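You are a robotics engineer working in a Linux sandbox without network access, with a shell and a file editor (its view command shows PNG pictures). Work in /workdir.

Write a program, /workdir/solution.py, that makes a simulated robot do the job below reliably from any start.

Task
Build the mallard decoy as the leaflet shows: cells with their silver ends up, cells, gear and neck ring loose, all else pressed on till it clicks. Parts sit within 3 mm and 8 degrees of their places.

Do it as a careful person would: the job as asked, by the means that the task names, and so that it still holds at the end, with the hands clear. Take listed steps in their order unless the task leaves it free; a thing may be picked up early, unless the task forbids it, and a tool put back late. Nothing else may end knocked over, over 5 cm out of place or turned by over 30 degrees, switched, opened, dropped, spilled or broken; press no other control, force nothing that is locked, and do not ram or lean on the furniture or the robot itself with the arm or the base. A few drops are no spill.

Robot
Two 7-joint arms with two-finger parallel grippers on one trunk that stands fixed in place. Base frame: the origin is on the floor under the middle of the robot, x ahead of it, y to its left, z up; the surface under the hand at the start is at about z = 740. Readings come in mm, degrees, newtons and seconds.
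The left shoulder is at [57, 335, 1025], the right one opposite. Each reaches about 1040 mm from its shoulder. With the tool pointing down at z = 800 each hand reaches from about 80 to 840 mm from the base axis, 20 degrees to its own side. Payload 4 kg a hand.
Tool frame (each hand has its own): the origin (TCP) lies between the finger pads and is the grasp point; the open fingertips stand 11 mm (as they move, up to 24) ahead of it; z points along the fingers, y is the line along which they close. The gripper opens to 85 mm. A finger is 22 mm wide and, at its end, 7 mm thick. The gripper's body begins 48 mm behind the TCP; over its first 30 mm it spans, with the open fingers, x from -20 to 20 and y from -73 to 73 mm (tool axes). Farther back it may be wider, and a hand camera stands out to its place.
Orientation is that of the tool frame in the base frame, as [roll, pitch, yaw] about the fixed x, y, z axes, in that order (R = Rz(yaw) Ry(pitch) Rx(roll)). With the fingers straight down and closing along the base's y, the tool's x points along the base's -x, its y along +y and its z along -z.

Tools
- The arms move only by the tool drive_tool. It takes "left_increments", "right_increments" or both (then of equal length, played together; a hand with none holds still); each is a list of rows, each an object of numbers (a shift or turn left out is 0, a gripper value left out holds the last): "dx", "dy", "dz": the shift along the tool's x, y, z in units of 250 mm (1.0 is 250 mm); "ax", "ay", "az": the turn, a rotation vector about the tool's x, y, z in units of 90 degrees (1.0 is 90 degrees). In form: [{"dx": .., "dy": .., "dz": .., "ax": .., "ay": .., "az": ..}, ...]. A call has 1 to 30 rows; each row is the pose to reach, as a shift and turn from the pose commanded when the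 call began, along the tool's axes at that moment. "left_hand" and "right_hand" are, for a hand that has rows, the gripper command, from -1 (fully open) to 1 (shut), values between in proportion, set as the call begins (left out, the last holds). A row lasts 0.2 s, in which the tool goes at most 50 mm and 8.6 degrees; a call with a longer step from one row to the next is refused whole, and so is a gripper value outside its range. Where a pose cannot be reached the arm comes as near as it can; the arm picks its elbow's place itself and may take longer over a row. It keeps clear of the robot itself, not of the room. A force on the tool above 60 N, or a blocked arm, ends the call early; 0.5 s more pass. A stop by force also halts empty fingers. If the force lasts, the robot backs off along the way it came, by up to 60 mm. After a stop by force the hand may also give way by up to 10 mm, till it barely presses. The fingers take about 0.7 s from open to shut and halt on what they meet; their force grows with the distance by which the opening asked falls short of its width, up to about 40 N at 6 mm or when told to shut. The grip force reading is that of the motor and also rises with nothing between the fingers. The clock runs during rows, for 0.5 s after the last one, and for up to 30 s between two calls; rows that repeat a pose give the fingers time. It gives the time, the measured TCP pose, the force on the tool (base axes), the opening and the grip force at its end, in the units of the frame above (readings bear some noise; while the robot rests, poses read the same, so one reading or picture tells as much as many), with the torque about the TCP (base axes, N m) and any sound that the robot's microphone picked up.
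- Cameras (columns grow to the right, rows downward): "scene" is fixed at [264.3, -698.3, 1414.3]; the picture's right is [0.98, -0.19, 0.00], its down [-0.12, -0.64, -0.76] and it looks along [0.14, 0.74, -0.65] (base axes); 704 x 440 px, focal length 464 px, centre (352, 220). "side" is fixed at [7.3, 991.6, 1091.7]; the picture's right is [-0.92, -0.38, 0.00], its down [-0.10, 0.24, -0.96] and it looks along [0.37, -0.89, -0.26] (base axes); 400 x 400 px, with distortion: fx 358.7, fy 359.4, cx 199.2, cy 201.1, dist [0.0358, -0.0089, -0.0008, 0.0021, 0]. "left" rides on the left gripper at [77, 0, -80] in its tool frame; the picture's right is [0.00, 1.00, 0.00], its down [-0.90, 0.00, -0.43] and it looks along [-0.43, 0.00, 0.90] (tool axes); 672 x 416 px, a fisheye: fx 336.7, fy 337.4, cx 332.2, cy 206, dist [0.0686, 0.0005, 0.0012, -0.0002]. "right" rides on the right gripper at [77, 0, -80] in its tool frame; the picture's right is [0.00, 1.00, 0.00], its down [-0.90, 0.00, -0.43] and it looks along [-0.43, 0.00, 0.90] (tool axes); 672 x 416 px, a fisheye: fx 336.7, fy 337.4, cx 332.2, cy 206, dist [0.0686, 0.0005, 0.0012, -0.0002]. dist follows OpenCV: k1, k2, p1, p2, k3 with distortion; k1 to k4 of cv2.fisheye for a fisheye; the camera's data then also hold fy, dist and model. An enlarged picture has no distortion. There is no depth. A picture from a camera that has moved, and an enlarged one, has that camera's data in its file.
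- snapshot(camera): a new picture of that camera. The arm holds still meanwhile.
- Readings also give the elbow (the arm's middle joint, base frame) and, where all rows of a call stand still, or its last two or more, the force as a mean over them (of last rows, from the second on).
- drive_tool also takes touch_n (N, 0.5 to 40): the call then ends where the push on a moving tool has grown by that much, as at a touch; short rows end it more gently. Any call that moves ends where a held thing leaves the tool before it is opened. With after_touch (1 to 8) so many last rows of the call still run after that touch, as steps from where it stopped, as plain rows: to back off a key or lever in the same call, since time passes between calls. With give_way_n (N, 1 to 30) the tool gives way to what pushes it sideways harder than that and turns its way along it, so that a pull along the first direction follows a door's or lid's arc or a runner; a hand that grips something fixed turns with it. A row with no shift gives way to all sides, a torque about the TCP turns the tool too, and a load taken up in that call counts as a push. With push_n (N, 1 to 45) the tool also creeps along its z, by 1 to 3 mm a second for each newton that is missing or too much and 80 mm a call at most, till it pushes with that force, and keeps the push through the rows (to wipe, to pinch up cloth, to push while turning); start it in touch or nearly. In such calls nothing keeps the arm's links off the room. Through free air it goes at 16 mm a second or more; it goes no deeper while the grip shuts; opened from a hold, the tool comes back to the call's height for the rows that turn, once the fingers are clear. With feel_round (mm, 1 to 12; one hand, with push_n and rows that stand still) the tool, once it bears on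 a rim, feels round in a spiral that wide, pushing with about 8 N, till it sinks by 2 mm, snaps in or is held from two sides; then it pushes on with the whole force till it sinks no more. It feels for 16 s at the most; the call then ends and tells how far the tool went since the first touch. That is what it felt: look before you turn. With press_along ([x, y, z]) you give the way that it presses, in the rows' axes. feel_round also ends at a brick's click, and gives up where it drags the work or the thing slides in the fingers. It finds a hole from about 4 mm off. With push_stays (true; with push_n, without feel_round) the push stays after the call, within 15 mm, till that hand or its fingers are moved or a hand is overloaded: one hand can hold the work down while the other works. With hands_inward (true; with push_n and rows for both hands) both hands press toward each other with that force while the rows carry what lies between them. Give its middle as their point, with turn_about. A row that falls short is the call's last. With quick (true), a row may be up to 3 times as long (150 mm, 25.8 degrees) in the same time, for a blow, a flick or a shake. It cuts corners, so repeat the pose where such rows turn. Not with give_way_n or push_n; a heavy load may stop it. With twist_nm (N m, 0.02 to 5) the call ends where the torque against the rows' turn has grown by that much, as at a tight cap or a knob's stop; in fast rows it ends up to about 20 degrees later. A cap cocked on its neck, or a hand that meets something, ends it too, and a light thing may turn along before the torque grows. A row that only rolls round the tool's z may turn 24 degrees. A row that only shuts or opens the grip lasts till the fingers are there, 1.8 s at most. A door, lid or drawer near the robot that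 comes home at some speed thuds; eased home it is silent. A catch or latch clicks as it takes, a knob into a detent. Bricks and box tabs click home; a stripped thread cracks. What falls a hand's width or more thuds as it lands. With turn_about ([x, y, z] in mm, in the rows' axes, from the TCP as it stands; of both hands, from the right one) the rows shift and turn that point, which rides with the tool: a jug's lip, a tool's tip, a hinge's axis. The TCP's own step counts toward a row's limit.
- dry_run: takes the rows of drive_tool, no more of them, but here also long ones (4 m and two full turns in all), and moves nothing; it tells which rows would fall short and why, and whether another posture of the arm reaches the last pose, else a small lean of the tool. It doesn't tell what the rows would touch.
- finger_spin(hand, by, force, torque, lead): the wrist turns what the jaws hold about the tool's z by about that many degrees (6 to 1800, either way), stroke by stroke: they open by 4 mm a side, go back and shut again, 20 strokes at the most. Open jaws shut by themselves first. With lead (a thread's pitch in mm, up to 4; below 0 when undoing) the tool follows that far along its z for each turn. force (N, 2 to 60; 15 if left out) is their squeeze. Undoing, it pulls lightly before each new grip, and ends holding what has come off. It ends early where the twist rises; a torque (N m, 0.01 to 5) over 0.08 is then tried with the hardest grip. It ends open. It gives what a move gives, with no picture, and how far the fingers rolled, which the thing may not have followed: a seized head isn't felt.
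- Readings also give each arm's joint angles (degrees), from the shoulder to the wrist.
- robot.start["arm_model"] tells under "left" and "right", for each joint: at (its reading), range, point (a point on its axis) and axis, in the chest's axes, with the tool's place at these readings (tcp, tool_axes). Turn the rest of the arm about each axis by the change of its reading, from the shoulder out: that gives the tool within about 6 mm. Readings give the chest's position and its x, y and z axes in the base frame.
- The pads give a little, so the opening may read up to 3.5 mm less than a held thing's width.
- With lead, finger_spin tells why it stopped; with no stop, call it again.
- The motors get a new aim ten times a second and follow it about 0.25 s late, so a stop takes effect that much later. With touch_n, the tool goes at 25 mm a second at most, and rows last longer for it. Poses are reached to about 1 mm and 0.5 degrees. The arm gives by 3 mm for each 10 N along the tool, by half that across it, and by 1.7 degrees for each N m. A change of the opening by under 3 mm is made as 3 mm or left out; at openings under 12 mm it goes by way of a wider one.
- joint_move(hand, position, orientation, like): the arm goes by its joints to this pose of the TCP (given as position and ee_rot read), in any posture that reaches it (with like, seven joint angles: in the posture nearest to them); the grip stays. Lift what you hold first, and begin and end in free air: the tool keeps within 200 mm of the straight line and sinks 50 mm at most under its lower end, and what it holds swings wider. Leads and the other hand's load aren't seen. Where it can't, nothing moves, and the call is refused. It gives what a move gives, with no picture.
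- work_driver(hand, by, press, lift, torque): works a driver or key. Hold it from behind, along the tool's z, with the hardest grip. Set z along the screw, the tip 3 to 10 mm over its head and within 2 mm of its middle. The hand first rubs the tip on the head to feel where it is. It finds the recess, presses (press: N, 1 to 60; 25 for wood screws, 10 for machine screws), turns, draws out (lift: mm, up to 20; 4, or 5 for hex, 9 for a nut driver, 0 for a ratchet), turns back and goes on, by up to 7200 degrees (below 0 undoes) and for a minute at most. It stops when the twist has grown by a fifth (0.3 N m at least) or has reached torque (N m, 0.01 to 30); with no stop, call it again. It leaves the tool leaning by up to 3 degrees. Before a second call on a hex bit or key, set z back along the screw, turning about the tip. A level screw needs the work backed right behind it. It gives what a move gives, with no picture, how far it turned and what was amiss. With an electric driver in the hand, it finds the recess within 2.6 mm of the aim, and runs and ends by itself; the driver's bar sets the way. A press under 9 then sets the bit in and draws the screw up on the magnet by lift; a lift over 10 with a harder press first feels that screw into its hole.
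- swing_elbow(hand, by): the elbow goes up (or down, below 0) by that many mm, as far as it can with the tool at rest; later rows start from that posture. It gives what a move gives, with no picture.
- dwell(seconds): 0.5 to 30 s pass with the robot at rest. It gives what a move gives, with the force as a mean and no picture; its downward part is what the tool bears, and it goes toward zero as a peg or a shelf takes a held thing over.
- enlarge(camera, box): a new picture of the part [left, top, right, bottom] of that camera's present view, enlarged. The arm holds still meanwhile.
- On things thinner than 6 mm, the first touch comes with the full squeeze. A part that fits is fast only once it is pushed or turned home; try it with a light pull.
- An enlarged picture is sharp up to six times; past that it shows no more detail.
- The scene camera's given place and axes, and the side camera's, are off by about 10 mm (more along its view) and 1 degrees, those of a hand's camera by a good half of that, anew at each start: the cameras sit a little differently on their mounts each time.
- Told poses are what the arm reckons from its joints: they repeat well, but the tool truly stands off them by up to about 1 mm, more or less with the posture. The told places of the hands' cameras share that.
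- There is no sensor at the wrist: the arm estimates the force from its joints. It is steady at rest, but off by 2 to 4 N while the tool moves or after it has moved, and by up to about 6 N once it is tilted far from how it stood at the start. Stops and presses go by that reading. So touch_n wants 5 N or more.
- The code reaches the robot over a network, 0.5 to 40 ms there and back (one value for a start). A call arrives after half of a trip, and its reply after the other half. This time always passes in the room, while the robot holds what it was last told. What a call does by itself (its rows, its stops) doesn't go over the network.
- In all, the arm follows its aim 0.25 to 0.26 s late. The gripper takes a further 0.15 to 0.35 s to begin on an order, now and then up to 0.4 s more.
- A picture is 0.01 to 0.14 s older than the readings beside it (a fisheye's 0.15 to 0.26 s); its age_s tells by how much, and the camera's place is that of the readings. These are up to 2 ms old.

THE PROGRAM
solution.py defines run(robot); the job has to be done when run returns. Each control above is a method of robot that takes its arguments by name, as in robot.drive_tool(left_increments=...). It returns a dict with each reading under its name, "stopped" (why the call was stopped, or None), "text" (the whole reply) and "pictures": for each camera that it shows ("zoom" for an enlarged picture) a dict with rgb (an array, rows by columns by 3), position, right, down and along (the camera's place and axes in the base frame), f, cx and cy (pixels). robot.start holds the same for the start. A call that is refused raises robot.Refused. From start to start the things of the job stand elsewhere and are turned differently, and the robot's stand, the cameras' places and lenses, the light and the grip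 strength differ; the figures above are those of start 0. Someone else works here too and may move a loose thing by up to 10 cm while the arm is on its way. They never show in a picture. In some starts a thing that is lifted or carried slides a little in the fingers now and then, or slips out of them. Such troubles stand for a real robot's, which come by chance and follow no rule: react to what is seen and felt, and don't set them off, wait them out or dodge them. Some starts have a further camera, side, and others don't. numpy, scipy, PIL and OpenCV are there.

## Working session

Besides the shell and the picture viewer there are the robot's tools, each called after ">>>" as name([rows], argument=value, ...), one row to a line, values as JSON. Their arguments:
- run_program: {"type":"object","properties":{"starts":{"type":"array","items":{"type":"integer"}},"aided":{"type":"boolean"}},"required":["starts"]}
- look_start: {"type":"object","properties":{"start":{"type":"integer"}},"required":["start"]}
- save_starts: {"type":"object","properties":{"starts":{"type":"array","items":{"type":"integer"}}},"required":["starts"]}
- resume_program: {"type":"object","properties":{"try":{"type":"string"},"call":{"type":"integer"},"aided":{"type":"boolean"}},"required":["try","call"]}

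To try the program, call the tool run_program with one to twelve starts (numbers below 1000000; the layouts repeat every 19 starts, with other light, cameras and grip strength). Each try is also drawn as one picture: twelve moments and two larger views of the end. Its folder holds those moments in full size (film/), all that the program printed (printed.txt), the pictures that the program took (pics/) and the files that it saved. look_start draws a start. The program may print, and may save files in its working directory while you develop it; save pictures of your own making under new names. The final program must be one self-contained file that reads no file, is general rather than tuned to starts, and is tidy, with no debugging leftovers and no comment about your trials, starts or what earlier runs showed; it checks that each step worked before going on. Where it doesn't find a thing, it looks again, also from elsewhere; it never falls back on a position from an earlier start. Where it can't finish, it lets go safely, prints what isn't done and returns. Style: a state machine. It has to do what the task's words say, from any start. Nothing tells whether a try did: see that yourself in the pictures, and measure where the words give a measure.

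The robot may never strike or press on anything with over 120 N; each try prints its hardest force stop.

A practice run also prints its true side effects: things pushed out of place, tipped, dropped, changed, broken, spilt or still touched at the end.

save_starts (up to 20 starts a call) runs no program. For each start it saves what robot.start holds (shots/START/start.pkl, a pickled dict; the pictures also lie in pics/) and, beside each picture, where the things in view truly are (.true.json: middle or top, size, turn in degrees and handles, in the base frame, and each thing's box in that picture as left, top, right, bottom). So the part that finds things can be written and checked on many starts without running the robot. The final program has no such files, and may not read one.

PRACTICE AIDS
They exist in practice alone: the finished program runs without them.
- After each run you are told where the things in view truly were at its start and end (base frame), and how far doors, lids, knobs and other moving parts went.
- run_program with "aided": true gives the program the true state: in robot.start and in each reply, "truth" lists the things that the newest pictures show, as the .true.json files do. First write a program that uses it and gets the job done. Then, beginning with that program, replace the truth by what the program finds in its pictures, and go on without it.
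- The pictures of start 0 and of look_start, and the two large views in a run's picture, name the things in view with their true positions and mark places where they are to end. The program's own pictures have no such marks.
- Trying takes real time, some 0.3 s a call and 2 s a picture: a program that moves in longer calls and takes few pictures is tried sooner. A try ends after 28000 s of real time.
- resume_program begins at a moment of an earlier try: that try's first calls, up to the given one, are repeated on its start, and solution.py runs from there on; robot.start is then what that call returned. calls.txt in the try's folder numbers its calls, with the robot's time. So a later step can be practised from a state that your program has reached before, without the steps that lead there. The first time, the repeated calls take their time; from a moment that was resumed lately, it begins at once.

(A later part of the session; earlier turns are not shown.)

```bash
cd /workdir && cat src/50_arm.py src/60_planner.py
```

```text
# ----------------------------------------------------------------------------
# One arm with its hand and camera
# ----------------------------------------------------------------------------


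class Arm:
    ROW_KEYS = ("dx", "dy", "dz", "ax", "ay", "az")
    ROW_UNITS = np.array([250.0, 250.0, 250.0, 90.0, 90.0, 90.0])
    ROW_SHIFT, ROW_TURN = 45.0, 8.3
    HEADROOM, CRUISING_HEIGHT = 25.0, 80.0
    TOUCH_N = 7.0
    GIVE = 0.65  # mm for each newton of push
    SCATTER = np.array([0.4, 0.4, 0.4, 0.12, 0.12, 0.12])  # of the poses that are reached

    def __init__(self, robot, hand):
        start = robot.start
        chest = pose(np.array(start["chest axes"]).T, start["chest position"])
        self.robot, self.hand = robot, hand
        self.side = 1.0 if hand == "left" else -1.0
        self.kinematics = Kinematics(start["arm_model"][hand], chest)
        self.home = frame(-Y, -Z, (380.0, self.side * 500.0, TABLE_Z + 350.0))
        lens = start["pictures"][hand]
        self.lens = lens["f"], lens["dist"][0], np.array([lens["cx"], lens["cy"]]), np.array(lens["rgb"].shape[1::-1])
        self.mount, self.calibrated = CAMERA_MOUNT, False
        self.snaps, self.load, self.other, self.settled = 0, None, None, False
        self.halted(start)

    def read(self, reply):
        rotation = Rotation.from_euler("xyz", reply[f"{self.hand}_ee_rot"], degrees=True).as_matrix()
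        self.tool = pose(rotation, reply[f"{self.hand}_position"])
        self.joints = np.array(reply[f"{self.hand}_joint angles"], float)
        self.force = np.array(reply[f"{self.hand}_contact_force"], float)
        self.width = float(reply[f"{self.hand}_gripper_width"])

    def halted(self, reply):
        """A stop leaves the commanded pose, from which all rows count, about where the tool stands."""
        self.read(reply)
        self.aim, self.certainty = self.tool, np.zeros((6, 6))
        self.reckon()

    def reckon(self):
        """Draws the commanded pose toward the poses that were reached in free air since the last stop."""
        rows = np.eye(6)
        rows[:3, 3:] = np.radians(np.cross(np.eye(3), self.aim[:3, 3])).T
        rows /= self.SCATTER[:, None]
        miss = np.r_[(self.tool - self.aim)[:3, 3], to_step(self.tool @ inverse(self.aim))[3:]] / self.SCATTER
        self.certainty = 0.95 * self.certainty + rows.T @ rows
        self.aim = from_step(np.linalg.solve(self.certainty, rows.T @ miss)) @ self.aim

    def moved(self, reply, goal):
        """Takes in the reply to a move; tells whether the move ran to its end."""
        self.read(reply)
        self.aim, self.settled = goal, False
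        self.snaps += any(sound in str(reply.get("heard")) for sound in ("snap", "click"))
        if reply["stopped"]:
            self.halted(reply)
            self.other.halted(reply)
        return not reply["stopped"]

    def drive(self, poses, opening=None, touch=None):
        """Plays one row for each pose; tells whether the call ran to its end."""
        start = self.aim
        rows = [dict(zip(self.ROW_KEYS, map(float, to_step(inverse(start) @ p) / self.ROW_UNITS))) for p in poses]
        order = {f"{self.hand}_increments": rows}
        if opening is not None:
            order[f"{self.hand}_hand"] = float(np.clip(1.0 - 2.0 * opening / FULL_OPENING, -1.0, 1.0))
        if touch is not None:
            order["touch_n"] = touch
        reply = self.robot.drive_tool(**order)
        if not self.moved(reply, poses[-1]) and "row's line" in reply["stopped"]:
            way, goal = unit(poses[-1][:3, 3] - start[:3, 3]), poses[-1][:3, 3]
            self.aim = pose(self.aim[:3, :3], goal + way * ((self.tool[:3, 3] - goal) @ way))
        return not reply["stopped"]

    def play(self, poses, opening=None, touch=None):
        return all(self.drive(poses[i:i + 24], opening, touch) for i in range(0, len(poses), 24))

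    def steps(self, a, b, pitch):
        distance, angle = gap(a, b)
        return line(a, b, max(1, math.ceil(distance / pitch), math.ceil(angle / self.ROW_TURN)))

    def move(self, goal, pitch=15.0):
        """Goes straight to the goal by pitch mm a row; tells whether nothing stopped it."""
        return self.play(self.steps(self.aim, goal, pitch))

    def feel(self, goal, pitch=3.0):
        """Goes straight to the goal till it touches something; tells how far it stayed short."""
        self.play(self.steps(self.aim, goal, pitch), touch=self.TOUCH_N)
        return gap(self.aim, goal)[0]

    def set_opening(self, opening):
        self.drive([self.aim], opening)

    def press(self, force):
        """Pushes straight down till something snaps in, the force is reached or the hand sinks away; then lets up."""
        snaps, start, idle = self.snaps, self.aim, self.force
        for _ in range(14):
            push = self.force - idle
            step = np.r_[0.25 * push[:2], -np.clip(self.GIVE * (force + 1.0 - push[2]), 1.0, 4.0)]
            if not self.drive([shift(*step) @ self.aim] * 2) or self.snaps > snaps or self.force[2] > min(idle[2] + force, 54.0):
                break
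        self.move(shift(z=self.tool[2, 3] - start[2, 3] + 0.3) @ start, 8.0)

    def cloud(self, opening=0):
        """Points all over the hand and what it holds, in the tool frame."""
        load = [apply(self.load.in_hand, self.load.kind.body.cloud)] if self.load else []
        return np.vstack([*hand_clouds(round(max(self.width, opening))), *load])

    def posture_for(self, goal):
        postures, costs = self.kinematics.solve(goal)
        costs = costs[0] + np.abs(postures[0] - self.joints).max(1) / 200.0
        return postures[0, costs.argmin()]

    def reaches(self, tools):
        return np.isfinite(self.kinematics.solve(tools)[1].min(1))

    def raised(self, tools, terrain, cloud):
        """The poses, high enough for a cloud of points in the tool frame to travel, and within reach."""
        tools, points = tools.copy(), apply(tools, cloud)
        lack = np.maximum(self.HEADROOM - terrain.headroom(points, 30), TABLE_Z + self.CRUISING_HEIGHT - points[..., 2].min(-1))
        tools[..., 2, 3] += np.maximum(lack, 0.0)
        return self.kinematics.within_reach(tools)

    def route(self, goal, terrain, cloud):
        """Rows that follow the joints' direct way to the goal, raised over what stands beneath."""
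        posture = self.posture_for(goal)
        shares = np.linspace(0.0, 1.0, 12 + int(np.abs(posture - self.joints).max()))
        tools = self.kinematics.forward(self.joints + shares[:, None] * (posture - self.joints))[0]
        first, last = to_step(inverse(tools[0]) @ self.aim), to_step(inverse(tools[-1]) @ goal)
        tools = tools @ np.array([from_step(first + s * (last - first)) for s in shares])
        lifts = ndimage.maximum_filter1d(self.raised(tools, terrain, cloud)[:, 2, 3] - tools[:, 2, 3], 7)
        tools[:, 2, 3] += np.minimum(np.maximum.accumulate(lifts), np.maximum.accumulate(lifts[::-1])[::-1])
        way = [self.aim, *self.kinematics.within_reach(tools), goal]
        way = [p for a, b in zip(way, way[1:]) for p in line(a, b, 1 + int(gap(a, b)[0] / 6.0))]
        rows, anchor = [], self.aim
        for here, ahead in zip(way, way[1:]):
            distance, angle = gap(anchor, ahead)
            if distance > self.ROW_SHIFT or angle > self.ROW_TURN:
                rows.append(here)
                anchor = here
        return rows + [goal]

    def travel(self, goal, terrain, opening=None):
        """Goes through free air to above the goal and feels its way down; tells whether it got there."""
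        cloud = self.cloud(opening or 0)
        above = self.raised(goal, terrain, cloud)
        if not self.play(self.route(above, terrain, cloud), opening):
            return False
        if not self.arrived() and not self.untwist(above):
            return False
        return gap(above, goal)[0] < 1.0 or self.feel(goal, 5.0) < 1.0 and self.arrived()

    def arrived(self):
        """Whether the tool stands where it was sent, in free air."""
        distance, angle = gap(self.tool, self.aim)
        if distance < 2.5 and angle < 1.5:
            self.reckon()
        return distance < 2.5 and angle < 1.5

    def untwist(self, goal):
        """Goes to the goal by the joints, where the arm could not follow the rows; tells whether it got there."""
        begin, posture = self.joints, self.posture_for(goal)
        count = math.ceil(np.abs(posture - begin)[:6].max() / 40.0)
        vias = begin + np.arange(1, count + 1)[:, None] / count * (posture - begin)
        for via, tool in zip(vias, [*self.kinematics.forward(vias[:-1])[0], goal]):
            angles = Rotation.from_matrix(tool[:3, :3]).as_euler("xyz", degrees=True)
            try:
                reply = self.robot.joint_move(hand=self.hand, position=tool[:3, 3].tolist(),
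                                              orientation=angles.tolist(), like=via.tolist())
            except self.robot.Refused:
                return False
            if not self.moved(reply, tool):
                return False
        return self.arrived()

    def vantage(self, point, height, yaw, aside=0.0):
        """The least leaning pose, if there is one, whose camera looks at a point from that height."""
        out = unit((point - self.kinematics.shoulder) * [1, 1, 0])
        tools = np.array([frame(np.cross(-Z, out), -Z, point) @ turn(Y, lean) @ turn(Z, yaw) @ shift(0, aside, 0)
                          @ shift(z=-height / math.cos(math.radians(lean))) @ turn(Y, 18) @ shift(*-CAMERA_MOUNT[:3, 3])
                          for lean in (0, 10, 20, 30, 40, -10)])
        return next(iter(tools[self.reaches(tools)]), None)

    def photograph(self, point, radius):
        """A view of a ball round a point, from where the hand stands."""
        if not self.settled:
            self.read(self.robot.dwell(seconds=0.5))
            self.settled = True
        focal, bulge, middle, size = self.lens
        local = apply(inverse(self.tool @ self.mount), point)
        off_axis = math.atan2(math.hypot(*local[:2]), local[2])
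        half = np.clip(math.atan2(radius, np.linalg.norm(local)) * focal, 36.0, size[1] / 2)
        centre = np.clip(middle + unit(local[:2]) * off_axis * (1 + bulge * off_axis ** 2) * focal, half, size - half)
        picture = self.robot.enlarge(camera=self.hand, box=[int(v) for v in (*(centre - half), *(centre + half))])["pictures"]["zoom"]
        axes = Rotation.from_matrix(np.column_stack([picture[k] for k in ("right", "down", "along")]))
        self.tool = pose(axes.as_matrix() @ CAMERA_MOUNT[:3, :3].T, self.tool[:3, 3])
        return View(picture, self.tool, self.mount, round(self.width))


# ----------------------------------------------------------------------------
# Choosing hands, grips and the stops at which a part is regripped
# ----------------------------------------------------------------------------


@dataclass(eq=False)
class Stop:
    """A pose for a part: in the hull's frame, or in the base frame for one on the table."""

    place: np.ndarray
    on_hull: bool = False

    def located(self, hull):
        return hull.place @ self.place if self.on_hull else self.place


class Planner:
    REGRIP = 5.0
    AWKWARD, HOPELESS = 5.0, 20.0
    WORKPLACE = np.array([480.0, 0.0])

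    def __init__(self, arms, scene, part):
        self.arms, self.scene, self.part, self.kind = arms, scene, part, part.kind
        self.terrain, self.grips = scene.terrain(part), list(part.kind.grips)
        self.most_slant = 0.6 if part.kind.askew(part.place) else 0.2
        if part is scene.hull:
            self.grips += [replace(grip, tool=rider.on_hull @ grip.tool, cost=1.0)
                           for rider in scene.riders if rider.kind is BACK and rider.seat is not None for grip in BACK.grips]
        if not np.isfinite(self.taking(self.grips).min()):
            self.grips += part.kind.cramped_grips + self.handiest(part.kind.odd_grips)

    def handiest(self, grips):
        """The best of the grips with which the part can be taken where it is: three for each attitude of the tool."""
        costs, attitudes = self.taking(grips).min((0, 1)) if grips else [], {}
        for i in np.argsort(costs)[:np.isfinite(costs).sum()]:
            attitudes.setdefault(grips[i].tool[:3, :3].tobytes(), []).append(grips[i])
        return [grip for alike in attitudes.values() for grip in alike[:3]]

    @cached_property
    def seats(self):
        """The free seats in which the part keeps clear of what stands round the hull."""
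        scene = self.scene
        around = scene.terrain(self.part, scene.hull, *scene.riders)
        return [Stop(seat, True) for seat in self.kind.seats if not any(seat is t.seat for t in scene.parts)
                and around.headroom(apply(scene.hull.place @ seat, self.kind.body.cloud), 14) > 5.0]

    @cached_property
    def waysides(self):
        """The poses on the table in which the part can be let go and taken anew."""
        kind = self.kind
        return [Stop(shift(x, y, TABLE_Z) @ turn(Z, yaw) @ rest) for rest in kind.rests
                for x, y in self.scene.free_spots(self.terrain, np.hypot(*apply(rest, kind.body.points).T[:2]).max() + 32.0)
                for yaw in range(0, 360 // kind.turns if rest is kind.rests[0] else 360, 30)]

    def rate(self, tools, grip, most_lift, on_hull):
        """Costs [pose, arm] of holding the tool so, and how far above each pose it has to stay."""
        lean = np.degrees(np.arccos(np.clip(-tools[:, 2, 2], -1.0, 1.0)))
        costs, lifts = np.full((len(tools), len(self.arms)), np.inf), np.zeros(len(tools))
        chosen = np.flatnonzero((lean < 68.0) & (np.abs(tools[:, 2, 1]) < self.most_slant))
        if not len(chosen):
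            return costs, lifts
        tools, (pads, rest) = tools[chosen], hand_clouds(grip.opening)
        pads, rest = apply(tools, pads + Z * (fingertip(grip.width) - fingertip(grip.opening))), apply(tools, rest)
        room = self.terrain.headroom
        lift = np.maximum(np.maximum(0.6 - room(pads, 2), 5.0 - room(rest, 8)), 0.0)
        cost = (lean[chosen] / np.where(on_hull[chosen], 20.0, 35.0)) ** 2 + (tools[:, 2, 1] / 0.3) ** 2
        cost += grip.cost + lift / 8.0 + 1.0 * (lift > 0.0)
        cost += 1.0 * (room(pads, 4) + lift < 0.0) + 0.5 * (room(pads, 8) + lift < 0.0)
        cost += 1.0 * (room(rest, 14) + lift < 4.0) + 0.5 * (room(rest, 30) + lift < 4.0)
        cost[lift > most_lift[chosen]] = np.inf
        for i, arm in enumerate(self.arms):
            strain = [arm.kinematics.solve(t)[1].min(1) for t in (tools, tools @ shift(z=-60.0), shift(z=60.0) @ tools)]
            costs[chosen, i] = cost + sum(strain) / 3.0
        lifts[chosen] = lift
        return costs, lifts

    def tabulate(self, stops, grips):
        """Costs [stop, symmetry, arm, grip] and lifts [stop, symmetry, grip]."""
        kind = self.kind
        places = np.array([stop.located(self.scene.hull) for stop in stops]).reshape(-1, 1, 4, 4) @ kind.symmetries
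        on_hull = np.repeat([stop.on_hull for stop in stops], kind.turns)
        rated = [self.rate((places @ grip.tool).reshape(-1, 4, 4), grip, np.where(on_hull, kind.early, kind.drop), on_hull)
                 for grip in grips]
        costs, lifts = (np.stack(column, -1) for column in zip(*rated))
        return costs.reshape(len(stops), kind.turns, *costs.shape[1:]), lifts.reshape(len(stops), kind.turns, len(grips))

    def outlook(self, stops):
        """What remains to be paid from each stop, and from each [arm, grip]."""
        costs, lifts = self.tabulate(stops, self.grips)
        placing, taking = costs.min(1), np.where(lifts[:, :, None] > 0.0, np.inf, costs).min(1)
        seat = np.array([stop.on_hull for stop in stops], bool)
        values = np.where(seat, 0.0, np.inf)
        for _ in range(4):
            onward = (placing + values[:, None, None]).min(0, initial=np.inf)
            values = np.where(seat, 0.0, self.REGRIP + (taking + onward).min((1, 2)))
        return values, onward

    def taking(self, grips):
        """Costs [symmetry, arm, grip] of taking the part where it is."""
        costs, lifts = self.tabulate([Stop(self.part.place)], grips)
        return np.where(lifts[0, :, None] > 0.0, np.inf, costs[0])

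    def allows(self, arm, grip):
        return np.isfinite(self.taking([grip])[0, self.arms.index(arm), 0])

    def awkwardness(self):
        """The cost of the best way into a seat, if the part can be taken at all."""
        graspable = np.isfinite(self.taking(self.grips).min())
        return min(self.outlook(self.seats)[1].min(), self.HOPELESS) if graspable else self.HOPELESS

    def cheapest(self, costs):
        if np.isfinite(costs.min()):
            symmetry, arm, index = np.unravel_index(costs.argmin(), costs.shape)
            grip = self.grips[index]
            return self.arms[arm], replace(grip, tool=self.kind.symmetries[symmetry] @ grip.tool)

    def pick(self):
        """The arm and the grip with which to take the part, or None."""
        costs = self.taking(self.grips)
        if self.kind is HULL:
            return self.cheapest(costs)
        total = costs + self.outlook(self.seats)[1]
        if total.min() > costs.min() + self.REGRIP + 1.0:
            total = costs + self.outlook(self.seats + self.waysides)[1]
        return self.cheapest(total)

    def place(self, arm, grip):
        """The stop for the part in an arm's hand, the symmetry to arrive in and the lift; at worst, where it came from."""
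        held, stops = [replace(grip, tool=inverse(self.part.in_hand))], self.seats
        costs, lifts = self.tabulate(stops, held)
        total = costs[..., self.arms.index(arm), 0]
        if total.min(initial=np.inf) > self.REGRIP + 1.0:
            stops = self.seats + self.waysides
            costs, lifts = self.tabulate(stops, held)
            total = costs[..., self.arms.index(arm), 0] + np.minimum(self.outlook(stops)[0], 100.0)[:, None]
        if np.isfinite(total.min(initial=np.inf)):
            stop, symmetry = np.unravel_index(total.argmin(), total.shape)
            return stops[stop], self.kind.symmetries[symmetry], lifts[stop, symmetry, 0]
        return Stop(self.part.place), np.eye(4), 0.0

    def fingertip(self, start, way):
        """The arm and the tool's pose with which shut fingers go that way from a point, or None."""
        tools = np.array([shift(*start) @ turn(Z, yaw) @ frame(Y, -Z) @ turn(Y, lean) @ shift(z=-fingertip(0))
                          for yaw in range(0, 360, 15) for lean in (0, -12, 12, -24, 24)])
        costs = sum(self.rate(shift(*(share * way)) @ tools, Grip(None, 0, 0), np.full(len(tools), 1.5), np.ones(len(tools), bool))[0]
                    for share in (0.0, 0.5, 1.0))
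        if np.isfinite(costs.min()):
            index, arm = np.unravel_index(costs.argmin(), costs.shape)
            return self.arms[arm], tools[index]

    def tow(self):
        """The arm, the pose of shut fingers on the part, and the way that draws it into the open; or None."""
        points = apply(self.part.place, self.kind.body.skin)
        top = np.r_[self.part.middle[:2], points[np.linalg.norm((points - self.part.middle)[:, :2], axis=1) < 11.0, 2].max()]
        ways = np.array([apply(turn(Z, yaw), 35.0 * X) for yaw in range(0, 360, 20)])
        cloud = apply(self.part.place, self.kind.body.cloud)
        room = self.terrain.elbow_room(cloud + ways[:, None, None] * np.array([0.3, 0.6, 1.0])[:, None, None]).min(2).sum(1)
        inward = self.scene.overstep(top + ways) <= max(self.scene.overstep(top), 0.0)
        for way in ways[np.argsort(-room * inward)[:4]]:
            plan = self.fingertip(top, way)
            if plan is not None:
                return *plan, way

    def slide(self, parts):
        """A shift of the hull over free table that makes the parts less awkward to fit, or None."""
        scene, hull, start = self.scene, self.scene.hull, self.scene.hull.place
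        around = scene.terrain(hull, *scene.riders)
        cloud = apply(start, scene.laden_hull.cloud)
        shifts = np.array([(x, y, 0.0) for x in range(-240, 121, 40) for y in range(-160, 161, 40) if x or y])
        shifts = sorted(shifts, key=lambda s: np.linalg.norm(start[:2, 3] + s[:2] - self.WORKPLACE) + 0.3 * np.linalg.norm(s))
        free = (s for s in shifts if scene.overstep(start[:3, 3] + s) < 0.0
                and around.headroom(cloud + np.linspace(0.2 * s, s, 12)[:, None], 14).min() > -1.0)
        best, least = None, np.inf
        for s in (np.zeros(3), *islice(free, 12)):
            scene.put(hull, shift(*s) @ start)
            cost = sum(max(Planner(self.arms, scene, part).awkwardness() - self.AWKWARD / 2, 0.0) for part in parts)
            scene.put(hull, start)
            if cost < least:
                best, least = (s, cost - 1.0) if s.any() else (None, cost - 2.0)
            if least <= 0.0:
                break
        return best
```

```bash
cd /workdir && cat src/70_job.py
```

```text
# ----------------------------------------------------------------------------
# The job, as a state machine: each state is a method that returns the next one
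# ----------------------------------------------------------------------------


class Job:
    MOST_ATTEMPTS = 14
    GRIP_PRESS_N, FULL_PRESS_N = 26.0, 50.0
    # Turn, and shifts along the tool's x and y, of the poses from which a thing may be looked at.
    LOOKOUTS = ((0, 25, 0), (0, 65, 0), (0, -20, 0), (0, 25, 130), (0, 25, -130), (60, 25, 0), (-60, 25, 0))

    def __init__(self, robot):
        self.arms = [Arm(robot, hand) for hand in HANDS]
        self.arms[0].other, self.arms[1].other = self.arms[::-1]
        self.arm, self.scene = self.arms[0], Scene()
        self.views = []
        self.part = self.grip = self.stop = self.goal = self.lift = self.slide = None
        self.snaps = self.presses = 0

    def run(self):
        state = self.survey
        while state is not None:
            state = state()

    # -- moves and looks that several states share ---------------------------

    def take(self, arm):
        """Makes an arm the working one, with the other out of its way."""
        if gap(arm.other.aim, arm.other.home)[0] > 10.0:
            arm.other.travel(arm.other.home, self.scene.terrain())
        self.arm = arm

    def go(self, goal, opening=None):
        return self.arm.travel(goal, self.scene.terrain(), opening)

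    def standoff(self, tool, opening):
        """The tool, drawn back along its z until the fingers are clear of everything."""
        tools = np.array([tool @ shift(z=-back) for back in range(10, 100, 4)])
        room = self.scene.terrain().headroom(apply(tools, hand_clouds(opening)[0]), 14)
        return tools[np.argmax(room >= min(8.0, room.max()))]

    def let_go(self):
        self.arm.set_opening(self.grip.opening)
        self.arm.move(self.standoff(self.arm.aim, self.grip.opening), 8.0)

    def lookouts(self, thing, point, tool, opening=None):
        """Poses near the tool's from which to look at a thing round a point, the best first."""
        arm, scene = self.arm, self.scene
        upright = turn(np.cross(tool[:3, 2], -Z), max(angle_between(tool[:3, 2], -Z) - 30.0, 0.0)) @ pose(tool[:3, :3])
        tools = np.array([shift(*point) @ upright @ turn(Z, yaw) @ shift(-x, -y, -130.0) for yaw, x, y in self.LOOKOUTS] + [tool])
        tools = arm.raised(tools, scene.terrain(), arm.cloud(opening or 0))
        sights = [scene.screen(Sight(t, arm.mount, round(opening or arm.width)), thing) for t in tools]
        shares = np.array([trace(sight, scene.body(thing.kind), thing.place, 200)[2] for sight in sights])
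        slants = np.array([angle_between(sight.camera[:3, 3] - point, Z) for sight in sights])
        merits = np.minimum(shares, 0.7) if thing.on_table else np.minimum(shares, 0.4) + np.minimum(slants, 24.0) / 40.0
        return tools[np.argsort(0.02 * np.arange(len(tools)) - merits - arm.reaches(tools))]

    def look(self, thing, point, tool, opening=None):
        """Goes to a lookout and follows all that it shows on the table; gives the view."""
        self.go(tool, opening)
        view = self.arm.photograph(point, min(thing.kind.body.radius + 80.0, 150.0))
        self.scene.update(view)
        return view

    def inspect(self, thing, point, tool, opening=None):
        return self.look(thing, point, self.lookouts(thing, point, tool, opening)[0], opening)

    def clicked(self):
        """Whether the part has been heard to snap in since it was brought to its seat."""
        return sum(arm.snaps for arm in self.arms) > self.snaps

    def holding(self):
        return abs(self.arm.width + 1.0 - self.grip.width) < 4.0

    def placing(self, height):
        """The tool's pose that holds the part so high above its stop."""
        return shift(z=height) @ self.stop.located(self.scene.hull) @ self.goal @ inverse(self.part.in_hand)

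    def height(self):
        """How far the held part is above its stop."""
        return self.arm.tool[2, 3] - self.placing(0.0)[2, 3]

    # -- getting to know the table --------------------------------------------

    def survey(self):
        for arm in self.arms:
            self.take(arm)
            for x in (400.0, 660.0):
                below = np.array([x, arm.side * 300.0, TABLE_Z])
                self.go(frame(-X, -Z, below + 540.0 * Z) @ inverse(CAMERA_MOUNT), FULL_OPENING)
                self.views.append((arm, arm.photograph(below, 400.0)))
        self.scene.detect([view for _, view in self.views], HULL, slack=8.0)
        return self.calibrate

    def calibrate(self):
        """Finds out how each camera sits on its hand, from three views of the hull."""
        hull, waiting = self.scene.hull, [arm for arm in self.arms if not arm.calibrated]
        if not waiting:
            return self.inventory
        hull.attempts += 1
        if hull.attempts > self.MOST_ATTEMPTS or not hull.seen and not self.search([hull]):
            return self.give_up
        arm, deck, views, fits = waiting[-1], shift(*apply(hull.place, (0.0, 0.0, DECK))), [], []
        self.take(arm)
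        for yaw, aside in ((-90.0, 0.0), (0.0, 130.0), (90.0, 0.0)):
            tool = arm.vantage(deck[:3, 3], 310.0, yaw * arm.side, -aside * arm.side)
            if tool is not None and self.go(tool):
                views.append(arm.photograph(deck[:3, 3], 190.0))
                fit = hunt(views[-1], HULL.body, hull.place, deck, (25, 25, 0, 0, 0, 3), (9, 9, 9, 1, 1, 2), keep=1)
                fits.append(refine(views[-1:], HULL.body, fit.place, deck, (9, 9, 9, 1, 1, 2), 1.5, 900))
                if fits[-1].support < Scene.KEPT:
                    hull.seen = False
                    return self.calibrate
        if len(fits) > 1:
            mount, misfit = calibrate(views, fits, deck)
            if misfit < 3.0:
                arm.mount, arm.calibrated = mount, True
                self.views += [(arm, view) for view in views]
        return self.calibrate

    def inventory(self):
        scene, views = self.scene, [view for _, view in self.views]
        for arm, view in self.views:
            view.camera = view.tool @ arm.mount
        scene.follow(views[-1], scene.hull)
        scene.find_leaflet(views)
        for kind in sorted({t.kind for t in scene.parts + scene.others}, key=lambda k: -k.body.radius):
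            scene.detect(views, kind)
        self.views = []
        self.search([t for t in (scene.hull, *scene.parts) if not t.seen])
        scene.stake_out()
        return self.choose

    def search(self, things):
        """Looks for things where they were last, then all over the table; tells whether all were found."""
        last = [t.middle * [1, 1, 0] + TABLE_Z * Z for t in things if t.place is not None]
        table = [np.array([x, side * y, TABLE_Z]) for side in BOTH_WAYS for x, y in
                 ((330, 130), (330, 450), (600, 450), (600, 130), (820, 400))]
        table.sort(key=lambda point: min((np.linalg.norm(point - p) for p in last), default=0.0))
        for point in last + table + last:
            if all(t.seen for t in things):
                break
            views = list(self.circle(point))
            for kind in sorted({t.kind for t in things}, key=lambda k: -k.body.radius):
                self.scene.detect(views, kind, around=point)
        return all(t.seen for t in things)

    def circle(self, point):
        """Views of the table round a point from three sides."""
        for yaw, aside in ((0.0, 140.0), (0.0, -140.0), (75.0, 140.0)):
            for arm in sorted(self.arms, key=lambda arm: (arm.load is not None, -arm.side * point[1])):
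                tool = arm.vantage(point, 400.0, yaw * arm.side, aside * arm.side)
                if tool is not None:
                    self.take(arm)
                    self.go(tool)
                    view = arm.photograph(point, 240.0)
                    self.scene.update(view)
                    yield view
                    break

    # -- one part after the other ---------------------------------------------

    def choose(self):
        """Decides what to do next about the first step that isn't done."""
        scene, hull = self.scene, self.scene.hull
        waiting = [part for part in scene.parts if part.seat is None]
        if not waiting:
            return self.finish
        step = next(step for step in STEPS if waiting[0].kind in step)
        due = [part for part in waiting if part.kind in step]
        if not self.search([t for t in (hull, *due) if not t.seen]):
            return self.give_up
        awkward = [part for part in due if Planner(self.arms, scene, part).awkwardness() > Planner.AWKWARD]
        self.part = min(due, key=lambda part: (part.on_table, part in awkward, part is not self.part,
                                               np.linalg.norm(part.middle - hull.middle)))
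        self.part.attempts += 1
        if self.part.attempts > self.MOST_ATTEMPTS:
            return self.give_up
        for arm in self.arms:
            if arm.load is not None:
                self.take(arm)
                return self.carry
        self.slide = Planner(self.arms, scene, hull).slide(due) if awkward else None
        if self.slide is not None and self.plan_grasp(hull) or self.plan_grasp(self.part):
            return self.approach
        return self.tow

    def plan_grasp(self, thing):
        plan = Planner(self.arms, self.scene, thing).pick()
        if plan is not None:
            self.part, self.grip = thing, plan[1]
            self.take(plan[0])
        return plan is not None

    def approach(self):
        """Looks at the part and its neighbours from above the grip."""
        part, grip, planned = self.part, self.grip, self.part.place
        self.inspect(part, apply(planned, grip.tool[:3, 3]), planned @ grip.tool, grip.opening)
        if part.seen and max(gap(planned, part.place)) < 15.0 and Planner(self.arms, self.scene, part).allows(self.arm, grip):
            return self.grasp
        return self.choose

    def grasp(self):
        arm, scene, part, grip, planned = self.arm, self.scene, self.part, self.grip, self.part.place
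        hover = self.standoff(planned @ grip.tool, grip.opening)
        if not self.go(hover):
            return self.choose
        if part.on_table:
            scene.follow(arm.photograph(apply(planned, grip.tool[:3, 3]), min(part.kind.body.radius + 25.0, 90.0)), part)
        if not part.seen or max(gap(planned, part.place)) > 4.0:
            return self.choose
        tool = part.place @ grip.tool
        if arm.feel(tool, 5.0) > 1.5:
            arm.move(hover, 8.0)
            return self.choose
        arm.set_opening(0.0)
        if not self.holding():
            self.let_go()
            return self.choose
        if part is scene.hull:
            return self.drag
        error = to_step(inverse(tool) @ arm.tool)
        if part.on_table:
            arm.move(shift(z=25.0) @ arm.aim, 8.0)
        elif arm.feel(shift(z=part.kind.entry + 15.0) @ arm.aim) > 15.0 and self.holding():
            self.let_go()
            return self.press if part.kind.crown else self.choose
        scene.board(part, None)
        arm.load, part.in_hand = part, shift(-error[0], 0.0, -error[2]) @ inverse(grip.tool)
        return self.carry

    def drag(self):
        """Slides the hull over the table to where there is room to work."""
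        arm, hull, start = self.arm, self.scene.hull, self.arm.tool
        arm.move(shift(*self.slide) @ arm.aim, 8.0)
        self.scene.put(hull, shift(*((arm.tool - start)[:3, 3] * [1, 1, 0])) @ hull.place)
        self.let_go()
        self.inspect(hull, hull.middle, arm.aim)
        return self.choose

    def tow(self):
        """Draws a part that can't be gripped into the open, under the tips of the shut fingers."""
        part = self.part
        plan = Planner(self.arms, self.scene, part).tow() if part.on_table else None
        if plan is None:
            return self.give_up
        arm, tool, way = plan
        self.take(arm)
        if self.go(shift(z=12.0) @ tool, 0.0) and arm.feel(shift(z=-5.0) @ tool) < 9.0:
            bearing = shift(z=arm.tool[2, 3] - tool[2, 3] - 5.0 * arm.GIVE) @ tool
            arm.play([bearing, *arm.steps(bearing, shift(*way) @ bearing, 4.0)])
            part.place = shift(*way) @ part.place
        arm.move(shift(z=25.0) @ arm.aim, 8.0)
        part.seen = False
        return self.choose

    def carry(self):
        """Takes the part to above its next stop and looks at both."""
        if not self.holding():
            return self.recover
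        scene, part, planned = self.scene, self.part, self.scene.hull.place
        self.stop, self.goal, self.lift = Planner(self.arms, scene, part).place(self.arm, self.grip)
        if not self.stop.on_hull:
            return self.set_down
        view = self.inspect(scene.hull, apply(self.stop.located(scene.hull), part.kind.entry * Z), self.placing(0.0))
        if not self.holding():
            return self.recover
        scene.follow_load(view, part)
        return self.insert if scene.hull.seen and max(gap(planned, scene.hull.place)) < 10.0 else self.choose

    def set_down(self):
        """Stands or lays the part on the table, to be taken anew."""
        arm, scene, part = self.arm, self.scene, self.part
        arrived = self.go(self.placing(self.lift + 25.0))
        if not self.holding():
            return self.recover
        if not arrived:
            return self.choose
        scene.follow_load(arm.photograph(apply(arm.tool @ part.in_hand, part.kind.body.centre), part.kind.body.radius + 30.0), part)
        arm.move(self.placing(self.lift + 12.0), 5.0)
        arm.feel(self.placing(self.lift - 1.5 * (self.lift == 0.0)))
        if self.height() > self.lift + 5.0:
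            arm.move(self.placing(self.lift + 40.0))
            return self.choose
        scene.put(part, self.stop.place)
        arm.load = part.in_hand = None
        self.let_go()
        return self.choose

    def insert(self):
        arm, scene, part, kind = self.arm, self.scene, self.part, self.part.kind
        arrived = self.go(self.placing(kind.entry + 8.0))
        if not self.holding():
            return self.recover
        mouth = apply(self.stop.located(scene.hull), kind.entry * Z)
        view = arm.photograph(mouth, kind.body.radius + 40.0)
        scene.follow_load(view, part)
        if not scene.follow_hull(view, mouth) or not arrived or max(gap(arm.aim, self.placing(kind.entry + 8.0))) > 6.0:
            return self.choose
        self.snaps, self.presses = sum(arm.snaps for arm in self.arms), 0
        arm.move(self.placing(kind.entry + 4.0), 3.0)
        arm.feel(self.placing(self.lift - 1.0 * (self.lift == 0.0)))
        if self.lift == 0.0 and not self.clicked() and self.height() < kind.entry - 2.0 and (kind.clicks or self.height() > 1.5):
            arm.press(self.GRIP_PRESS_N if kind.clicks else 12.0)
        if self.height() > max(kind.entry - 6.0, self.lift + 2.0, 3.0) and not self.clicked():
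            arm.move(self.placing(kind.entry + 8.0), 5.0)
            return self.choose
        return self.release

    def release(self):
        self.scene.board(self.part, self.stop.place @ self.goal)
        self.arm.load = self.part.in_hand = None
        self.let_go()
        return self.check

    def check(self):
        """Looks whether the part sits in its seat."""
        scene, part, kind = self.scene, self.part, self.part.kind
        views = (self.look(part, part.middle, tool) for tool in self.lookouts(part, part.middle, self.arm.aim)[:3])
        shown = any(scene.follow_rider(view, part) for view in views)
        distance, angle = gap(self.stop.place @ self.goal, part.on_hull)
        if self.clicked() if kind.clicks else shown and distance < 2.5 and angle < 45.0:
            part.seat = self.stop.place
            scene.board(part, part.seat @ self.goal)
        elif not shown:
            scene.board(part, None)
            part.seen = False
        elif kind.crown and angle < 10.0 and self.presses < 2:
            return self.press
        return self.choose

    def press(self):
        """Presses the part home with shut fingers."""
        part = self.part
        proud = part.on_hull[2, 3] - self.stop.place[2, 3]
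        plan = Planner(self.arms, self.scene, part).fingertip(apply(part.place, part.kind.crown), -proud * Z)
        self.presses += 1
        if plan is None:
            return self.choose
        arm, tool = plan
        self.take(arm)
        if self.go(shift(z=12.0) @ tool, 0.0):
            arm.feel(shift(z=-part.kind.entry) @ tool)
            if not self.clicked():
                arm.press(self.FULL_PRESS_N)
            arm.move(shift(z=20.0) @ tool)
        return self.check

    def recover(self):
        """The part is no longer in the hand."""
        arm, part = self.arm, self.part
        part.place, part.seen = part.kind.level(arm.tool @ part.in_hand), False
        arm.load = part.in_hand = None
        return self.choose

    def give_up(self):
        """Puts what is in a hand back where it came from."""
        for arm in self.arms:
            if arm.load is not None:
                self.take(arm)
                tool = arm.load.place @ inverse(arm.load.in_hand)
                self.go(shift(z=25.0) @ tool)
                arm.feel(tool)
                arm.load.in_hand = arm.load = None
                self.let_go()
        print("Not done:", ", ".join(part.kind.name for part in self.scene.parts if part.seat is None))
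        return self.finish

    def finish(self):
        for arm in self.arms:
            arm.travel(arm.home, self.scene.terrain())


def run(robot):
    Job(robot).run()
```

```bash
cd /workdir && cat src/35_parts.py src/32_hand.py
```

```text
# ----------------------------------------------------------------------------
# The kit, measured in each part's own frame: z is up and x is forward once it is fitted
# ----------------------------------------------------------------------------

DECK = 85.0
CELL_HOLES = [(x, y) for x in (-46.0, -20.0) for y in (-16.0, 16.0)]
LID_POST, MOTOR_HOLE, RECEIVER_SLOT = (-33.0, 0.0), (16.0, 0.0), (49.0, 0.0)
TAIL_PEG, NECK_POST = (-119.0, 0.0), (110.0, 0.0)
WING_PEGS = {1: (-4.0, 77.0), -1: (-4.0, -77.0)}
SOCKET = oblong(5.4, 5.4, 0)


def hull_body():
    solids = [egg(135, 62, 50, (0, 0, DECK), -90, 0, 48, 2.3), brick(84.6, 54.6, 0, 10, edge=2.5),
              egg(27.5, 41.2, 30.5, (*NECK_POST, 81), -46, 40), rod(7, 100, 125, NECK_POST, 1.2),
              rod(3, DECK, 110, LID_POST, 1.2), peg(5, DECK, 96, TAIL_PEG, 1.5)]
    solids += [rod(2.6, DECK, 92, (x, y), 1.2) for x in (-60, 44) for y in (-35, 35)]
    for at in WING_PEGS.values():
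        solids += [peg(5, 81, 93, at, 1.5), brick(12, 12, 69, 81, at, 2)]
    lines = [oval(135, 62, DECK, sides=48, power=2.3), oblong(62, 30, DECK, (2, 0)),
             circle(13.4, DECK, MOTOR_HOLE), oblong(8.4, 13.4, DECK, RECEIVER_SLOT)]
    return Body(solids, lines + [circle(7.6, DECK, at) for at in CELL_HOLES])


def back_body():
    dome = np.vstack([oval(89 * math.cos(t) ** 0.816, 56.2 * math.cos(t) ** 0.816, 53.2 * math.sin(t) ** 0.816,
                           sides=40, power=2.3) for t in np.radians(np.linspace(0, 88, 12))])
    handle = slab([(-33.4, 44), (33.4, 44), (20.6, 70.6), (-20.6, 70.6)], 12, 2.2)
    return Body([dome, apply(turn(X, 90), handle)])


def head_body():
    bill = apply(shift(44.9, 0, 32.1) @ turn(Y, 13.1), brick(19.1, 10, -3.4, 3.4, edge=2.5, corner=7.3))
    bump = apply(shift(35.4, 0, 37.9) @ turn(Y, 24.8), egg(16, 8.85, 6.55, (0, 0, 0), sides=12))
    eyes = [egg(3.3, 3.3, 3.3, (14, y, 48), sides=12) for y in (-17, 17)]
    return Body([rod(18, 0, 32), egg(30, 21.5, 25, (3, 0, 39.1)), bill, bump, *eyes], [circle(8.6, 0)])


def tail_body():
    wedge = slab([(-13.9, 1.4), (-13.9, 18.4), (-34.2, 22.7), (-29.8, 13.5), (-24.4, 1.4)], 34, 1.4)
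    fan = slab([(x, side * y) for x, y in ((12, 17.1), (0, 19.4), (-15, 2)) for side in (1, -1)], 3.3, 1.2)
    return Body([brick(13.6, 17, 0, 19.8, edge=1.4), apply(turn(X, 90), wedge),
                 apply(shift(-44.5, 0, 23) @ turn(Y, 17.6), fan)], [SOCKET])


def wing_body(side):
    corners = [(-13.8, 12.8), (-35, 31.1), (-34.7, 90.1), (-18.3, 136.3), (-14.9, 137.7), (16.5, 109.4),
               (28.5, 49.7), (13.4, 12.7)]
    solids = [brick(12, 12, 0, 20.3, edge=1.5), slab(corners, 3, 1) + [0, 0, 1.6]]
    stripes = [oblong(half, 26.1, 3.2, (-19.9, 58)) for half in (7.9, 11.1)]
    return Body([s * [1, side, 1] for s in solids], [SOCKET, *(s * [1, side, 1] for s in stripes)])


@dataclass(eq=False)
class Grip:
    """The tool's pose in a part's frame, the width between the pads, and the opening to come and go with."""

    tool: np.ndarray
    width: int
    opening: int
    cost: float = 0.0


def pinches(across, width, shapes, cost=0.0, centre=(0.0, 0.0, 0.0), ways=(1,), spare=9):
    """Grips that close along `across`, each with the camera on either side.

    A shape is (tilt, low, far): the tool's tilt from the part's z, the height of the fingertips'
    lower corner, and how far their upper corner passes the part's axis.
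    """
    grips = []
    for way in ways:
        for tilt, low, far in shapes:
            corner = shift(*centre) @ frame(way * across, -Z) @ shift(-far, 0, -low - PAD_WIDTH * math.sin(math.radians(tilt)))
            tool = corner @ turn(Y, -tilt) @ shift(PAD_WIDTH / 2, 0, -fingertip(width))
            grips += [Grip(tool @ turn(Z, roll), width, width + spare, cost) for roll in (0, 180)]
    return grips


def from_above(low):
    return [(0, low, 11.0), (15, low, 13.5), (30, low, 14.5), (45, low, 13.0)]


def from_the_side(far):
    """Shapes for a part that may lie, with the fingertips that far past its axis."""
    return [(30, 20, far), (45, 18, far), (60, 14, far), (90, 9, far), (120, 12, far - 11)]


def resting(body, rotation):
    """The body's pose when it rests on the origin, turned that way."""
    points = apply(rotation, body.points)
    return shift(*-apply(rotation, body.centre)[:2], -points[:, 2].min()) @ rotation


@dataclass(eq=False)
class Kind:
    """What is known of a kind of thing before any picture is taken."""

    name: str
    body: Body
    keys: tuple = ()      # patches that give it away: (colour, point, least and most area)
    core: tuple = None    # a colour and a point at which it shows from all sides, if not the first key's
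    turns: int = 1        # into how many equal steps a turn about its z falls
    lying: tuple = ()     # rotations in which it may rest, besides upright
    waist: float = None   # the middle of its length, if it looks nearly the same end for end
    token: tuple = None   # the colour, and the points just under its surface, that tell the ends apart then
    grips: tuple = ()
    play: float = 5.0     # how much less deep than that a grip still holds
    flanks: tuple = ()    # where else it can be pinched: (direction, width, point)
    seats: tuple = ()     # where it belongs, in the hull's frame
    entry: float = 0.0    # how far above its seat it first meets the hull
    early: float = 0.0    # how far above its seat it may be let go
    drop: float = 0.0     # how far above the table it may be let go
    crown: tuple = None   # where a fingertip may press it home
    clicks: bool = False

    @cached_property
    def rests(self):
        return [resting(self.body, rotation) for rotation in (np.eye(4), *self.lying)]

    @cached_property
    def symmetries(self):
        return np.array([turn(Z, 360.0 * i / self.turns) for i in range(self.turns)])

    @cached_property
    def end_for_end(self):
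        return shift(z=self.waist) @ turn(X, 180) @ shift(z=-self.waist)

    @cached_property
    def attitudes(self):
        """Rotations, evenly spread over all that look different."""
        angles = np.arange(0.0, 360.0, ATTITUDE_PITCH)
        spins = {tilt: max(1, round(len(angles) * math.sin(math.radians(tilt)) / self.turns)) for tilt in angles[angles <= 180]}
        return [turn(Z, yaw) @ turn(Y, tilt) @ turn(Z, 360.0 * i / count / self.turns)
                for tilt, count in spins.items() for i in range(count) for yaw in angles]

    @cached_property
    def cramped_grips(self):
        """Grips for when something stands close by."""
        return [Grip(grip.tool @ shift(z=-back), grip.width, grip.width + 5, grip.cost + 1.0 + back / self.play)
                for grip in self.grips for back in (0.0, self.play)]

    @cached_property
    def odd_grips(self):
        """Grips from all round, for when it has tumbled."""
        grips = [Grip(shift(*point) @ frame(across, np.roll(across, 1)) @ turn(Y, tilt) @ turn(Z, roll)
                      @ shift(x, 0, past - fingertip(width)), width, round(width) + 10, 3.0 + abs(x) / 10 - past / 7)
                 for across, width, point in self.flanks for tilt in range(0, 360, 15) for roll in (0, 180)
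                 for x in (-10, 0, 10) for past in (-12, -5, -1, 3, 7)]
        return [grip for grip in grips if self.takes(grip)]

    def takes(self, grip):
        """Whether both pads meet it, and nothing else of the hand does."""
        points = apply(inverse(grip.tool), self.body.skin)
        pinched = points[(np.abs(points[:, 0]) < 8.0) & (points[:, 2] < fingertip(grip.width) - 3.0), 1]
        return (min(pinched.max(initial=0.0), -pinched.min(initial=0.0)) > grip.width / 2 - 0.3
                and hand_body(grip.opening).distance(points[::5]).min() > 2.0)

    def level(self, place):
        """The nearest pose in which it rests on the table."""
        rest = max((r @ s for r in self.rests for s in self.symmetries), key=lambda r: r[2, :3] @ place[2, :3])
        flat = place @ inverse(rest)
        return shift(*flat[:2, 3], TABLE_Z) @ turn(Z, heading(flat[:, 0])) @ rest

    def askew(self, place):
        """Whether it is a part, and doesn't lie on the table in one of its rests."""
        distance, angle = gap(place, self.level(place))
        return bool(self.seats) and (distance > 3.0 or angle > 5.0)


ROUND = 24
ATTITUDE_PITCH = 22.5
ON_SIDE = turn(Y, 90)
BOTH_WAYS = (1, -1)
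HEAD_ON_CHEEK = np.array([0.0, 0.0, 0.0, 83.8, 8.2, -7.85])

HULL = Kind(
    "hull", hull_body(), [("chestnut", (*NECK_POST, 101), 900, 7000), ("white", (0, 0, DECK), 6000, 30000)],
    grips=[grip for side, at in WING_PEGS.items()
           for grip in pinches(X, 24, [(0, 70, 9), (15, 70, 9.5), (30, 69, 9)], centre=(*at, 0), ways=(side,))]
    + pinches(Y, 10, from_above(87)[:3], 1.0, (*TAIL_PEG, 0), BOTH_WAYS)
    + pinches(Y, 14, from_above(103)[:3], 3.0, (*NECK_POST, 0), BOTH_WAYS))
BLOCK = Kind(
    "drilled block", Body([brick(75, 20, 0, 22)], [circle(8, 22, (x, 0)) for x in (-54, -18, 18, 54)]),
    [("pale", (0, 0, 22), 1500, 7500)], turns=2)
TIN = Kind(
    "tin", Body([rod(33, 0, 60, top=1.5)]),
    [("green", (0, 0, 60), 2500, 8000), ("chestnut", (0, 0, 60), 2500, 8000)], turns=ROUND)
LEAFLET = Kind("leaflet", Body([], bulk=[np.vstack([box((0, 193), (-210, 210), (0,)), box((152,), (-210, 210), (265,))])]))

CELL = Kind(
    "cell", Body([rod(7, 0, 48), rod(2.55, 48, 50, top=0.3)], [circle(7.02, 34.2), circle(7, 48)]),
    [("orange", (0, 0, 17), 25, 800)], turns=ROUND, lying=[ON_SIDE],
    waist=24.0, token=("orange", np.vstack([circle(6.7, z) for z in range(3, 12, 2)])),
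    grips=pinches(Y, 14, from_above(36)[:3]) + pinches(Y, 14, from_the_side(5), 0.5), play=2.0,
    flanks=[(Y, 14, (0, 0, 24))],
    seats=[shift(x, y, 61) for x, y in CELL_HOLES], entry=24, early=17, crown=(0, 0, 50))
LID = Kind(
    "cell lid", Body([brick(24.5, 27.5, 0, 13, edge=2, corner=5.4)], [oblong(22, 25, 0), circle(5.3, 0), circle(3.3, 0)]),
    [("yellow", (0, 0, 13), 1000, 4500)], turns=2, lying=[ON_SIDE, turn(X, 90)],
    grips=pinches(X, 49, from_above(2.5)) + pinches(Y, 55, from_above(2.5)),
    flanks=[(X, 49, (0, 0, 6.5)), (Y, 55, (0, 0, 6.5))],
    seats=[shift(*LID_POST, 103)], entry=7, crown=(0, 0, 13), clicks=True)
MOTOR = Kind(
    "motor", Body([rod(13, 0, 37.8, top=0.25, bottom=1.5), rod(3, 37.8, 50, top=1)], [circle(13, 1.5), circle(13, 37.5)]),
    [("steel", (0, 0, 25), 60, 1600)], turns=ROUND, lying=[ON_SIDE],
    waist=18.9, token=("steel", np.vstack([circle(2.7, z) for z in range(40, 49)])),
    grips=pinches(Y, 26, [(0, 26, 11), (15, 26, 11), *from_the_side(11)]), play=7.0, flanks=[(Y, 26, (0, 0, 19))],
    seats=[shift(*MOTOR_HOLE, 61)], entry=24, early=14, crown=(0, 0, 50), clicks=True)
RECEIVER = Kind(
    "receiver", Body([brick(8, 13, 0, 39.8, edge=1.2), egg(3, 3, 3, (0, 0, 38.4), sides=12)]),
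    [("blue", (0, 0, 24), 150, 2200)], turns=2, lying=[ON_SIDE, turn(X, 90)],
    waist=19.9, token=("steel", egg(2.7, 2.7, 2.7, (0, 0, 38.4), 36, sides=20)),
    grips=pinches(Y, 26, from_above(27)[:2] + from_the_side(6)) + pinches(X, 16, from_above(27)[:2] + from_the_side(11)),
    flanks=[(X, 16, (0, 0, 20)), (Y, 26, (0, 0, 20))],
    seats=[shift(*RECEIVER_SLOT, 61)], entry=24, early=14, crown=(0, 0, 41.4), clicks=True)
GEAR = Kind(
    "gear", Body([rod(16.1, 0, 9)], [circle(4.35, 9)], roughness=0.45),
    [("red", (0, 0, 9), 300, 1500)], turns=ROUND,
    grips=pinches(Y, 33, from_above(2)[:3]), play=2.5, flanks=[(Y, 32.2, (0, 0, 4.5))],
    seats=[shift(*MOTOR_HOLE, 99)], entry=12, early=6)
BACK = Kind(
    "back", back_body(), [("black", (0, 0, 68), 300, 2500)], ("taupe", (40, 0, 20)), turns=2,
    grips=pinches(Y, 12, from_above(55), spare=14), seats=[shift(-8, 0, DECK)], entry=7, crown=(0, 0, 72.8), clicks=True)
RING = Kind(
    "neck ring", Body([rod(18.5, 0, 9, top=0.4, bottom=0.4)], [circle(8.55, 9), circle(18.1, 9)]),
    [("white", (0, 0, 9), 300, 1400)], ("steel", (13, 0, 4.5)), turns=ROUND,
    grips=pinches(Y, 37, from_above(2)[:3]), play=2.5, flanks=[(Y, 37, (0, 0, 4.5))],
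    seats=[shift(*NECK_POST, 101)], entry=24, early=8)
TAIL = Kind(
    "tail", tail_body(), [("black", (-9, 0, 19), 700, 3500)], ("black", (-5, 0, 10)), lying=[ON_SIDE],
    grips=pinches(Y, 34, from_above(5), ways=BOTH_WAYS), flanks=[(Y, 34, (0, 0, 10)), (Z, 19.8, (0, 0, 9.9))],
    seats=[shift(*TAIL_PEG, DECK)], entry=11, crown=(0, 0, 19.8), clicks=True)
HEAD = Kind(
    "head", head_body(), [("green", (2, 0, 34), 1200, 4500)],
    lying=[from_step(HEAD_ON_CHEEK), from_step(HEAD_ON_CHEEK * [1, 1, 1, -1, 1, -1])],
    grips=pinches(Y, 43, [(0, 28, 11), (15, 26, 12), (30, 24, 13)], centre=(3, 0, 0), ways=BOTH_WAYS)
    + pinches(X, 36, [(60, -7.5, 6), (90, -5.5, 8), (110, -6, 2)], ways=BOTH_WAYS, spare=28), play=3.0,
    flanks=[(Y, 43, (3, 0, 39)), (X, 36, (0, 0, 8)), (Y, 36, (0, 0, 8))],
    seats=[shift(*NECK_POST, 110)], entry=15, drop=9, crown=(3, 0, 64), clicks=True)
LEFT_WING, RIGHT_WING = (Kind(
    f"{name} wing", wing_body(side), [("violet", (-19.9, side * 56, 3), 250, 1300)], ("taupe", (8, side * 60, 1.6)),
    lying=[turn(X, side * 90)],
    grips=pinches(X, 24, from_above(5), ways=BOTH_WAYS) + pinches(Y, 24, from_above(5), 0.5, ways=BOTH_WAYS),
    flanks=[(X, 24, (0, 0, 11)), (X, 65.2, (-3.2, side * 50, 1.6))],
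    seats=[shift(*WING_PEGS[side], 81)], entry=12, crown=(0, 0, 20.3), clicks=True)
    for name, side in (("left", 1), ("right", -1)))

STEPS = ([CELL] * 4, [LID], [MOTOR, RECEIVER], [GEAR], [BACK], [RING], [TAIL, HEAD], [LEFT_WING, RIGHT_WING])


# ----------------------------------------------------------------------------
# The hand's shape, in the tool frame
# ----------------------------------------------------------------------------

FULL_OPENING = 85.0
PAD_WIDTH = 22.0
CAMERA_MOUNT = shift(77.0, 0.0, -80.0) @ turn(Y, -25.5) @ turn(Z, 90.0)
PALM = (box((-20, 20), (-41, 41), (-100, -48)), box((-54, -30), (-17, 17), (-119, -81)),
        box((30, 80), (-45, 45), (-165, -135)), rod(42.0, -300.0, -100.0),
        egg(58.0, 58.0, 58.0, (0.0, 0.0, -310.0), sides=12))
CAMERA_CASE = box((62, 100), (-16, 16), (-120, -78))


def fingertip(width):
    """How far the fingertips stand ahead of the TCP."""
    return math.sqrt(57.5 ** 2 - (width / 2 - 5.7) ** 2) - 33.6


def fingers(width):
    """The pads with their backs, and the links behind them."""
    h, t = width / 2, fingertip(width)
    backs = ((h + 6, t - 6.5), (h + 10, t - 6.5), (h + 13, t - 12), (h + 13, t - 38), (h + 6, t - 38))
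    links = ((h, t - 40), (h + 13, t - 37), (h + 30, t - 43), (64 + width / 14, -66 - width / 3.2), (5, -85))
    pads, levers = [], []
    for side in (1, -1):
        pads.append(box((-PAD_WIDTH / 2, PAD_WIDTH / 2), (side * h, side * (h + 6.5)), (t - 37.5, t)))
        pads.append(np.array([(x, side * y, z) for x in (-7.5, 7.5) for y, z in backs]))
        levers.append(np.array([(x, side * y, z) for x in (-18, 18) for y, z in links]))
    return pads, levers


@lru_cache(maxsize=None)
def hand_body(width):
    pads, levers = fingers(width)
    return Body([], bulk=[*pads, *levers, PALM[0]])


@lru_cache(maxsize=None)
def hand_clouds(width):
    """Close-set points on the fingers and wide-set ones on the rest of the hand."""
    pads, levers = fingers(width)
    return skin(pads, 4.0), np.vstack([skin([*levers, CAMERA_CASE], 11.0), skin(PALM, 22.0)])
```

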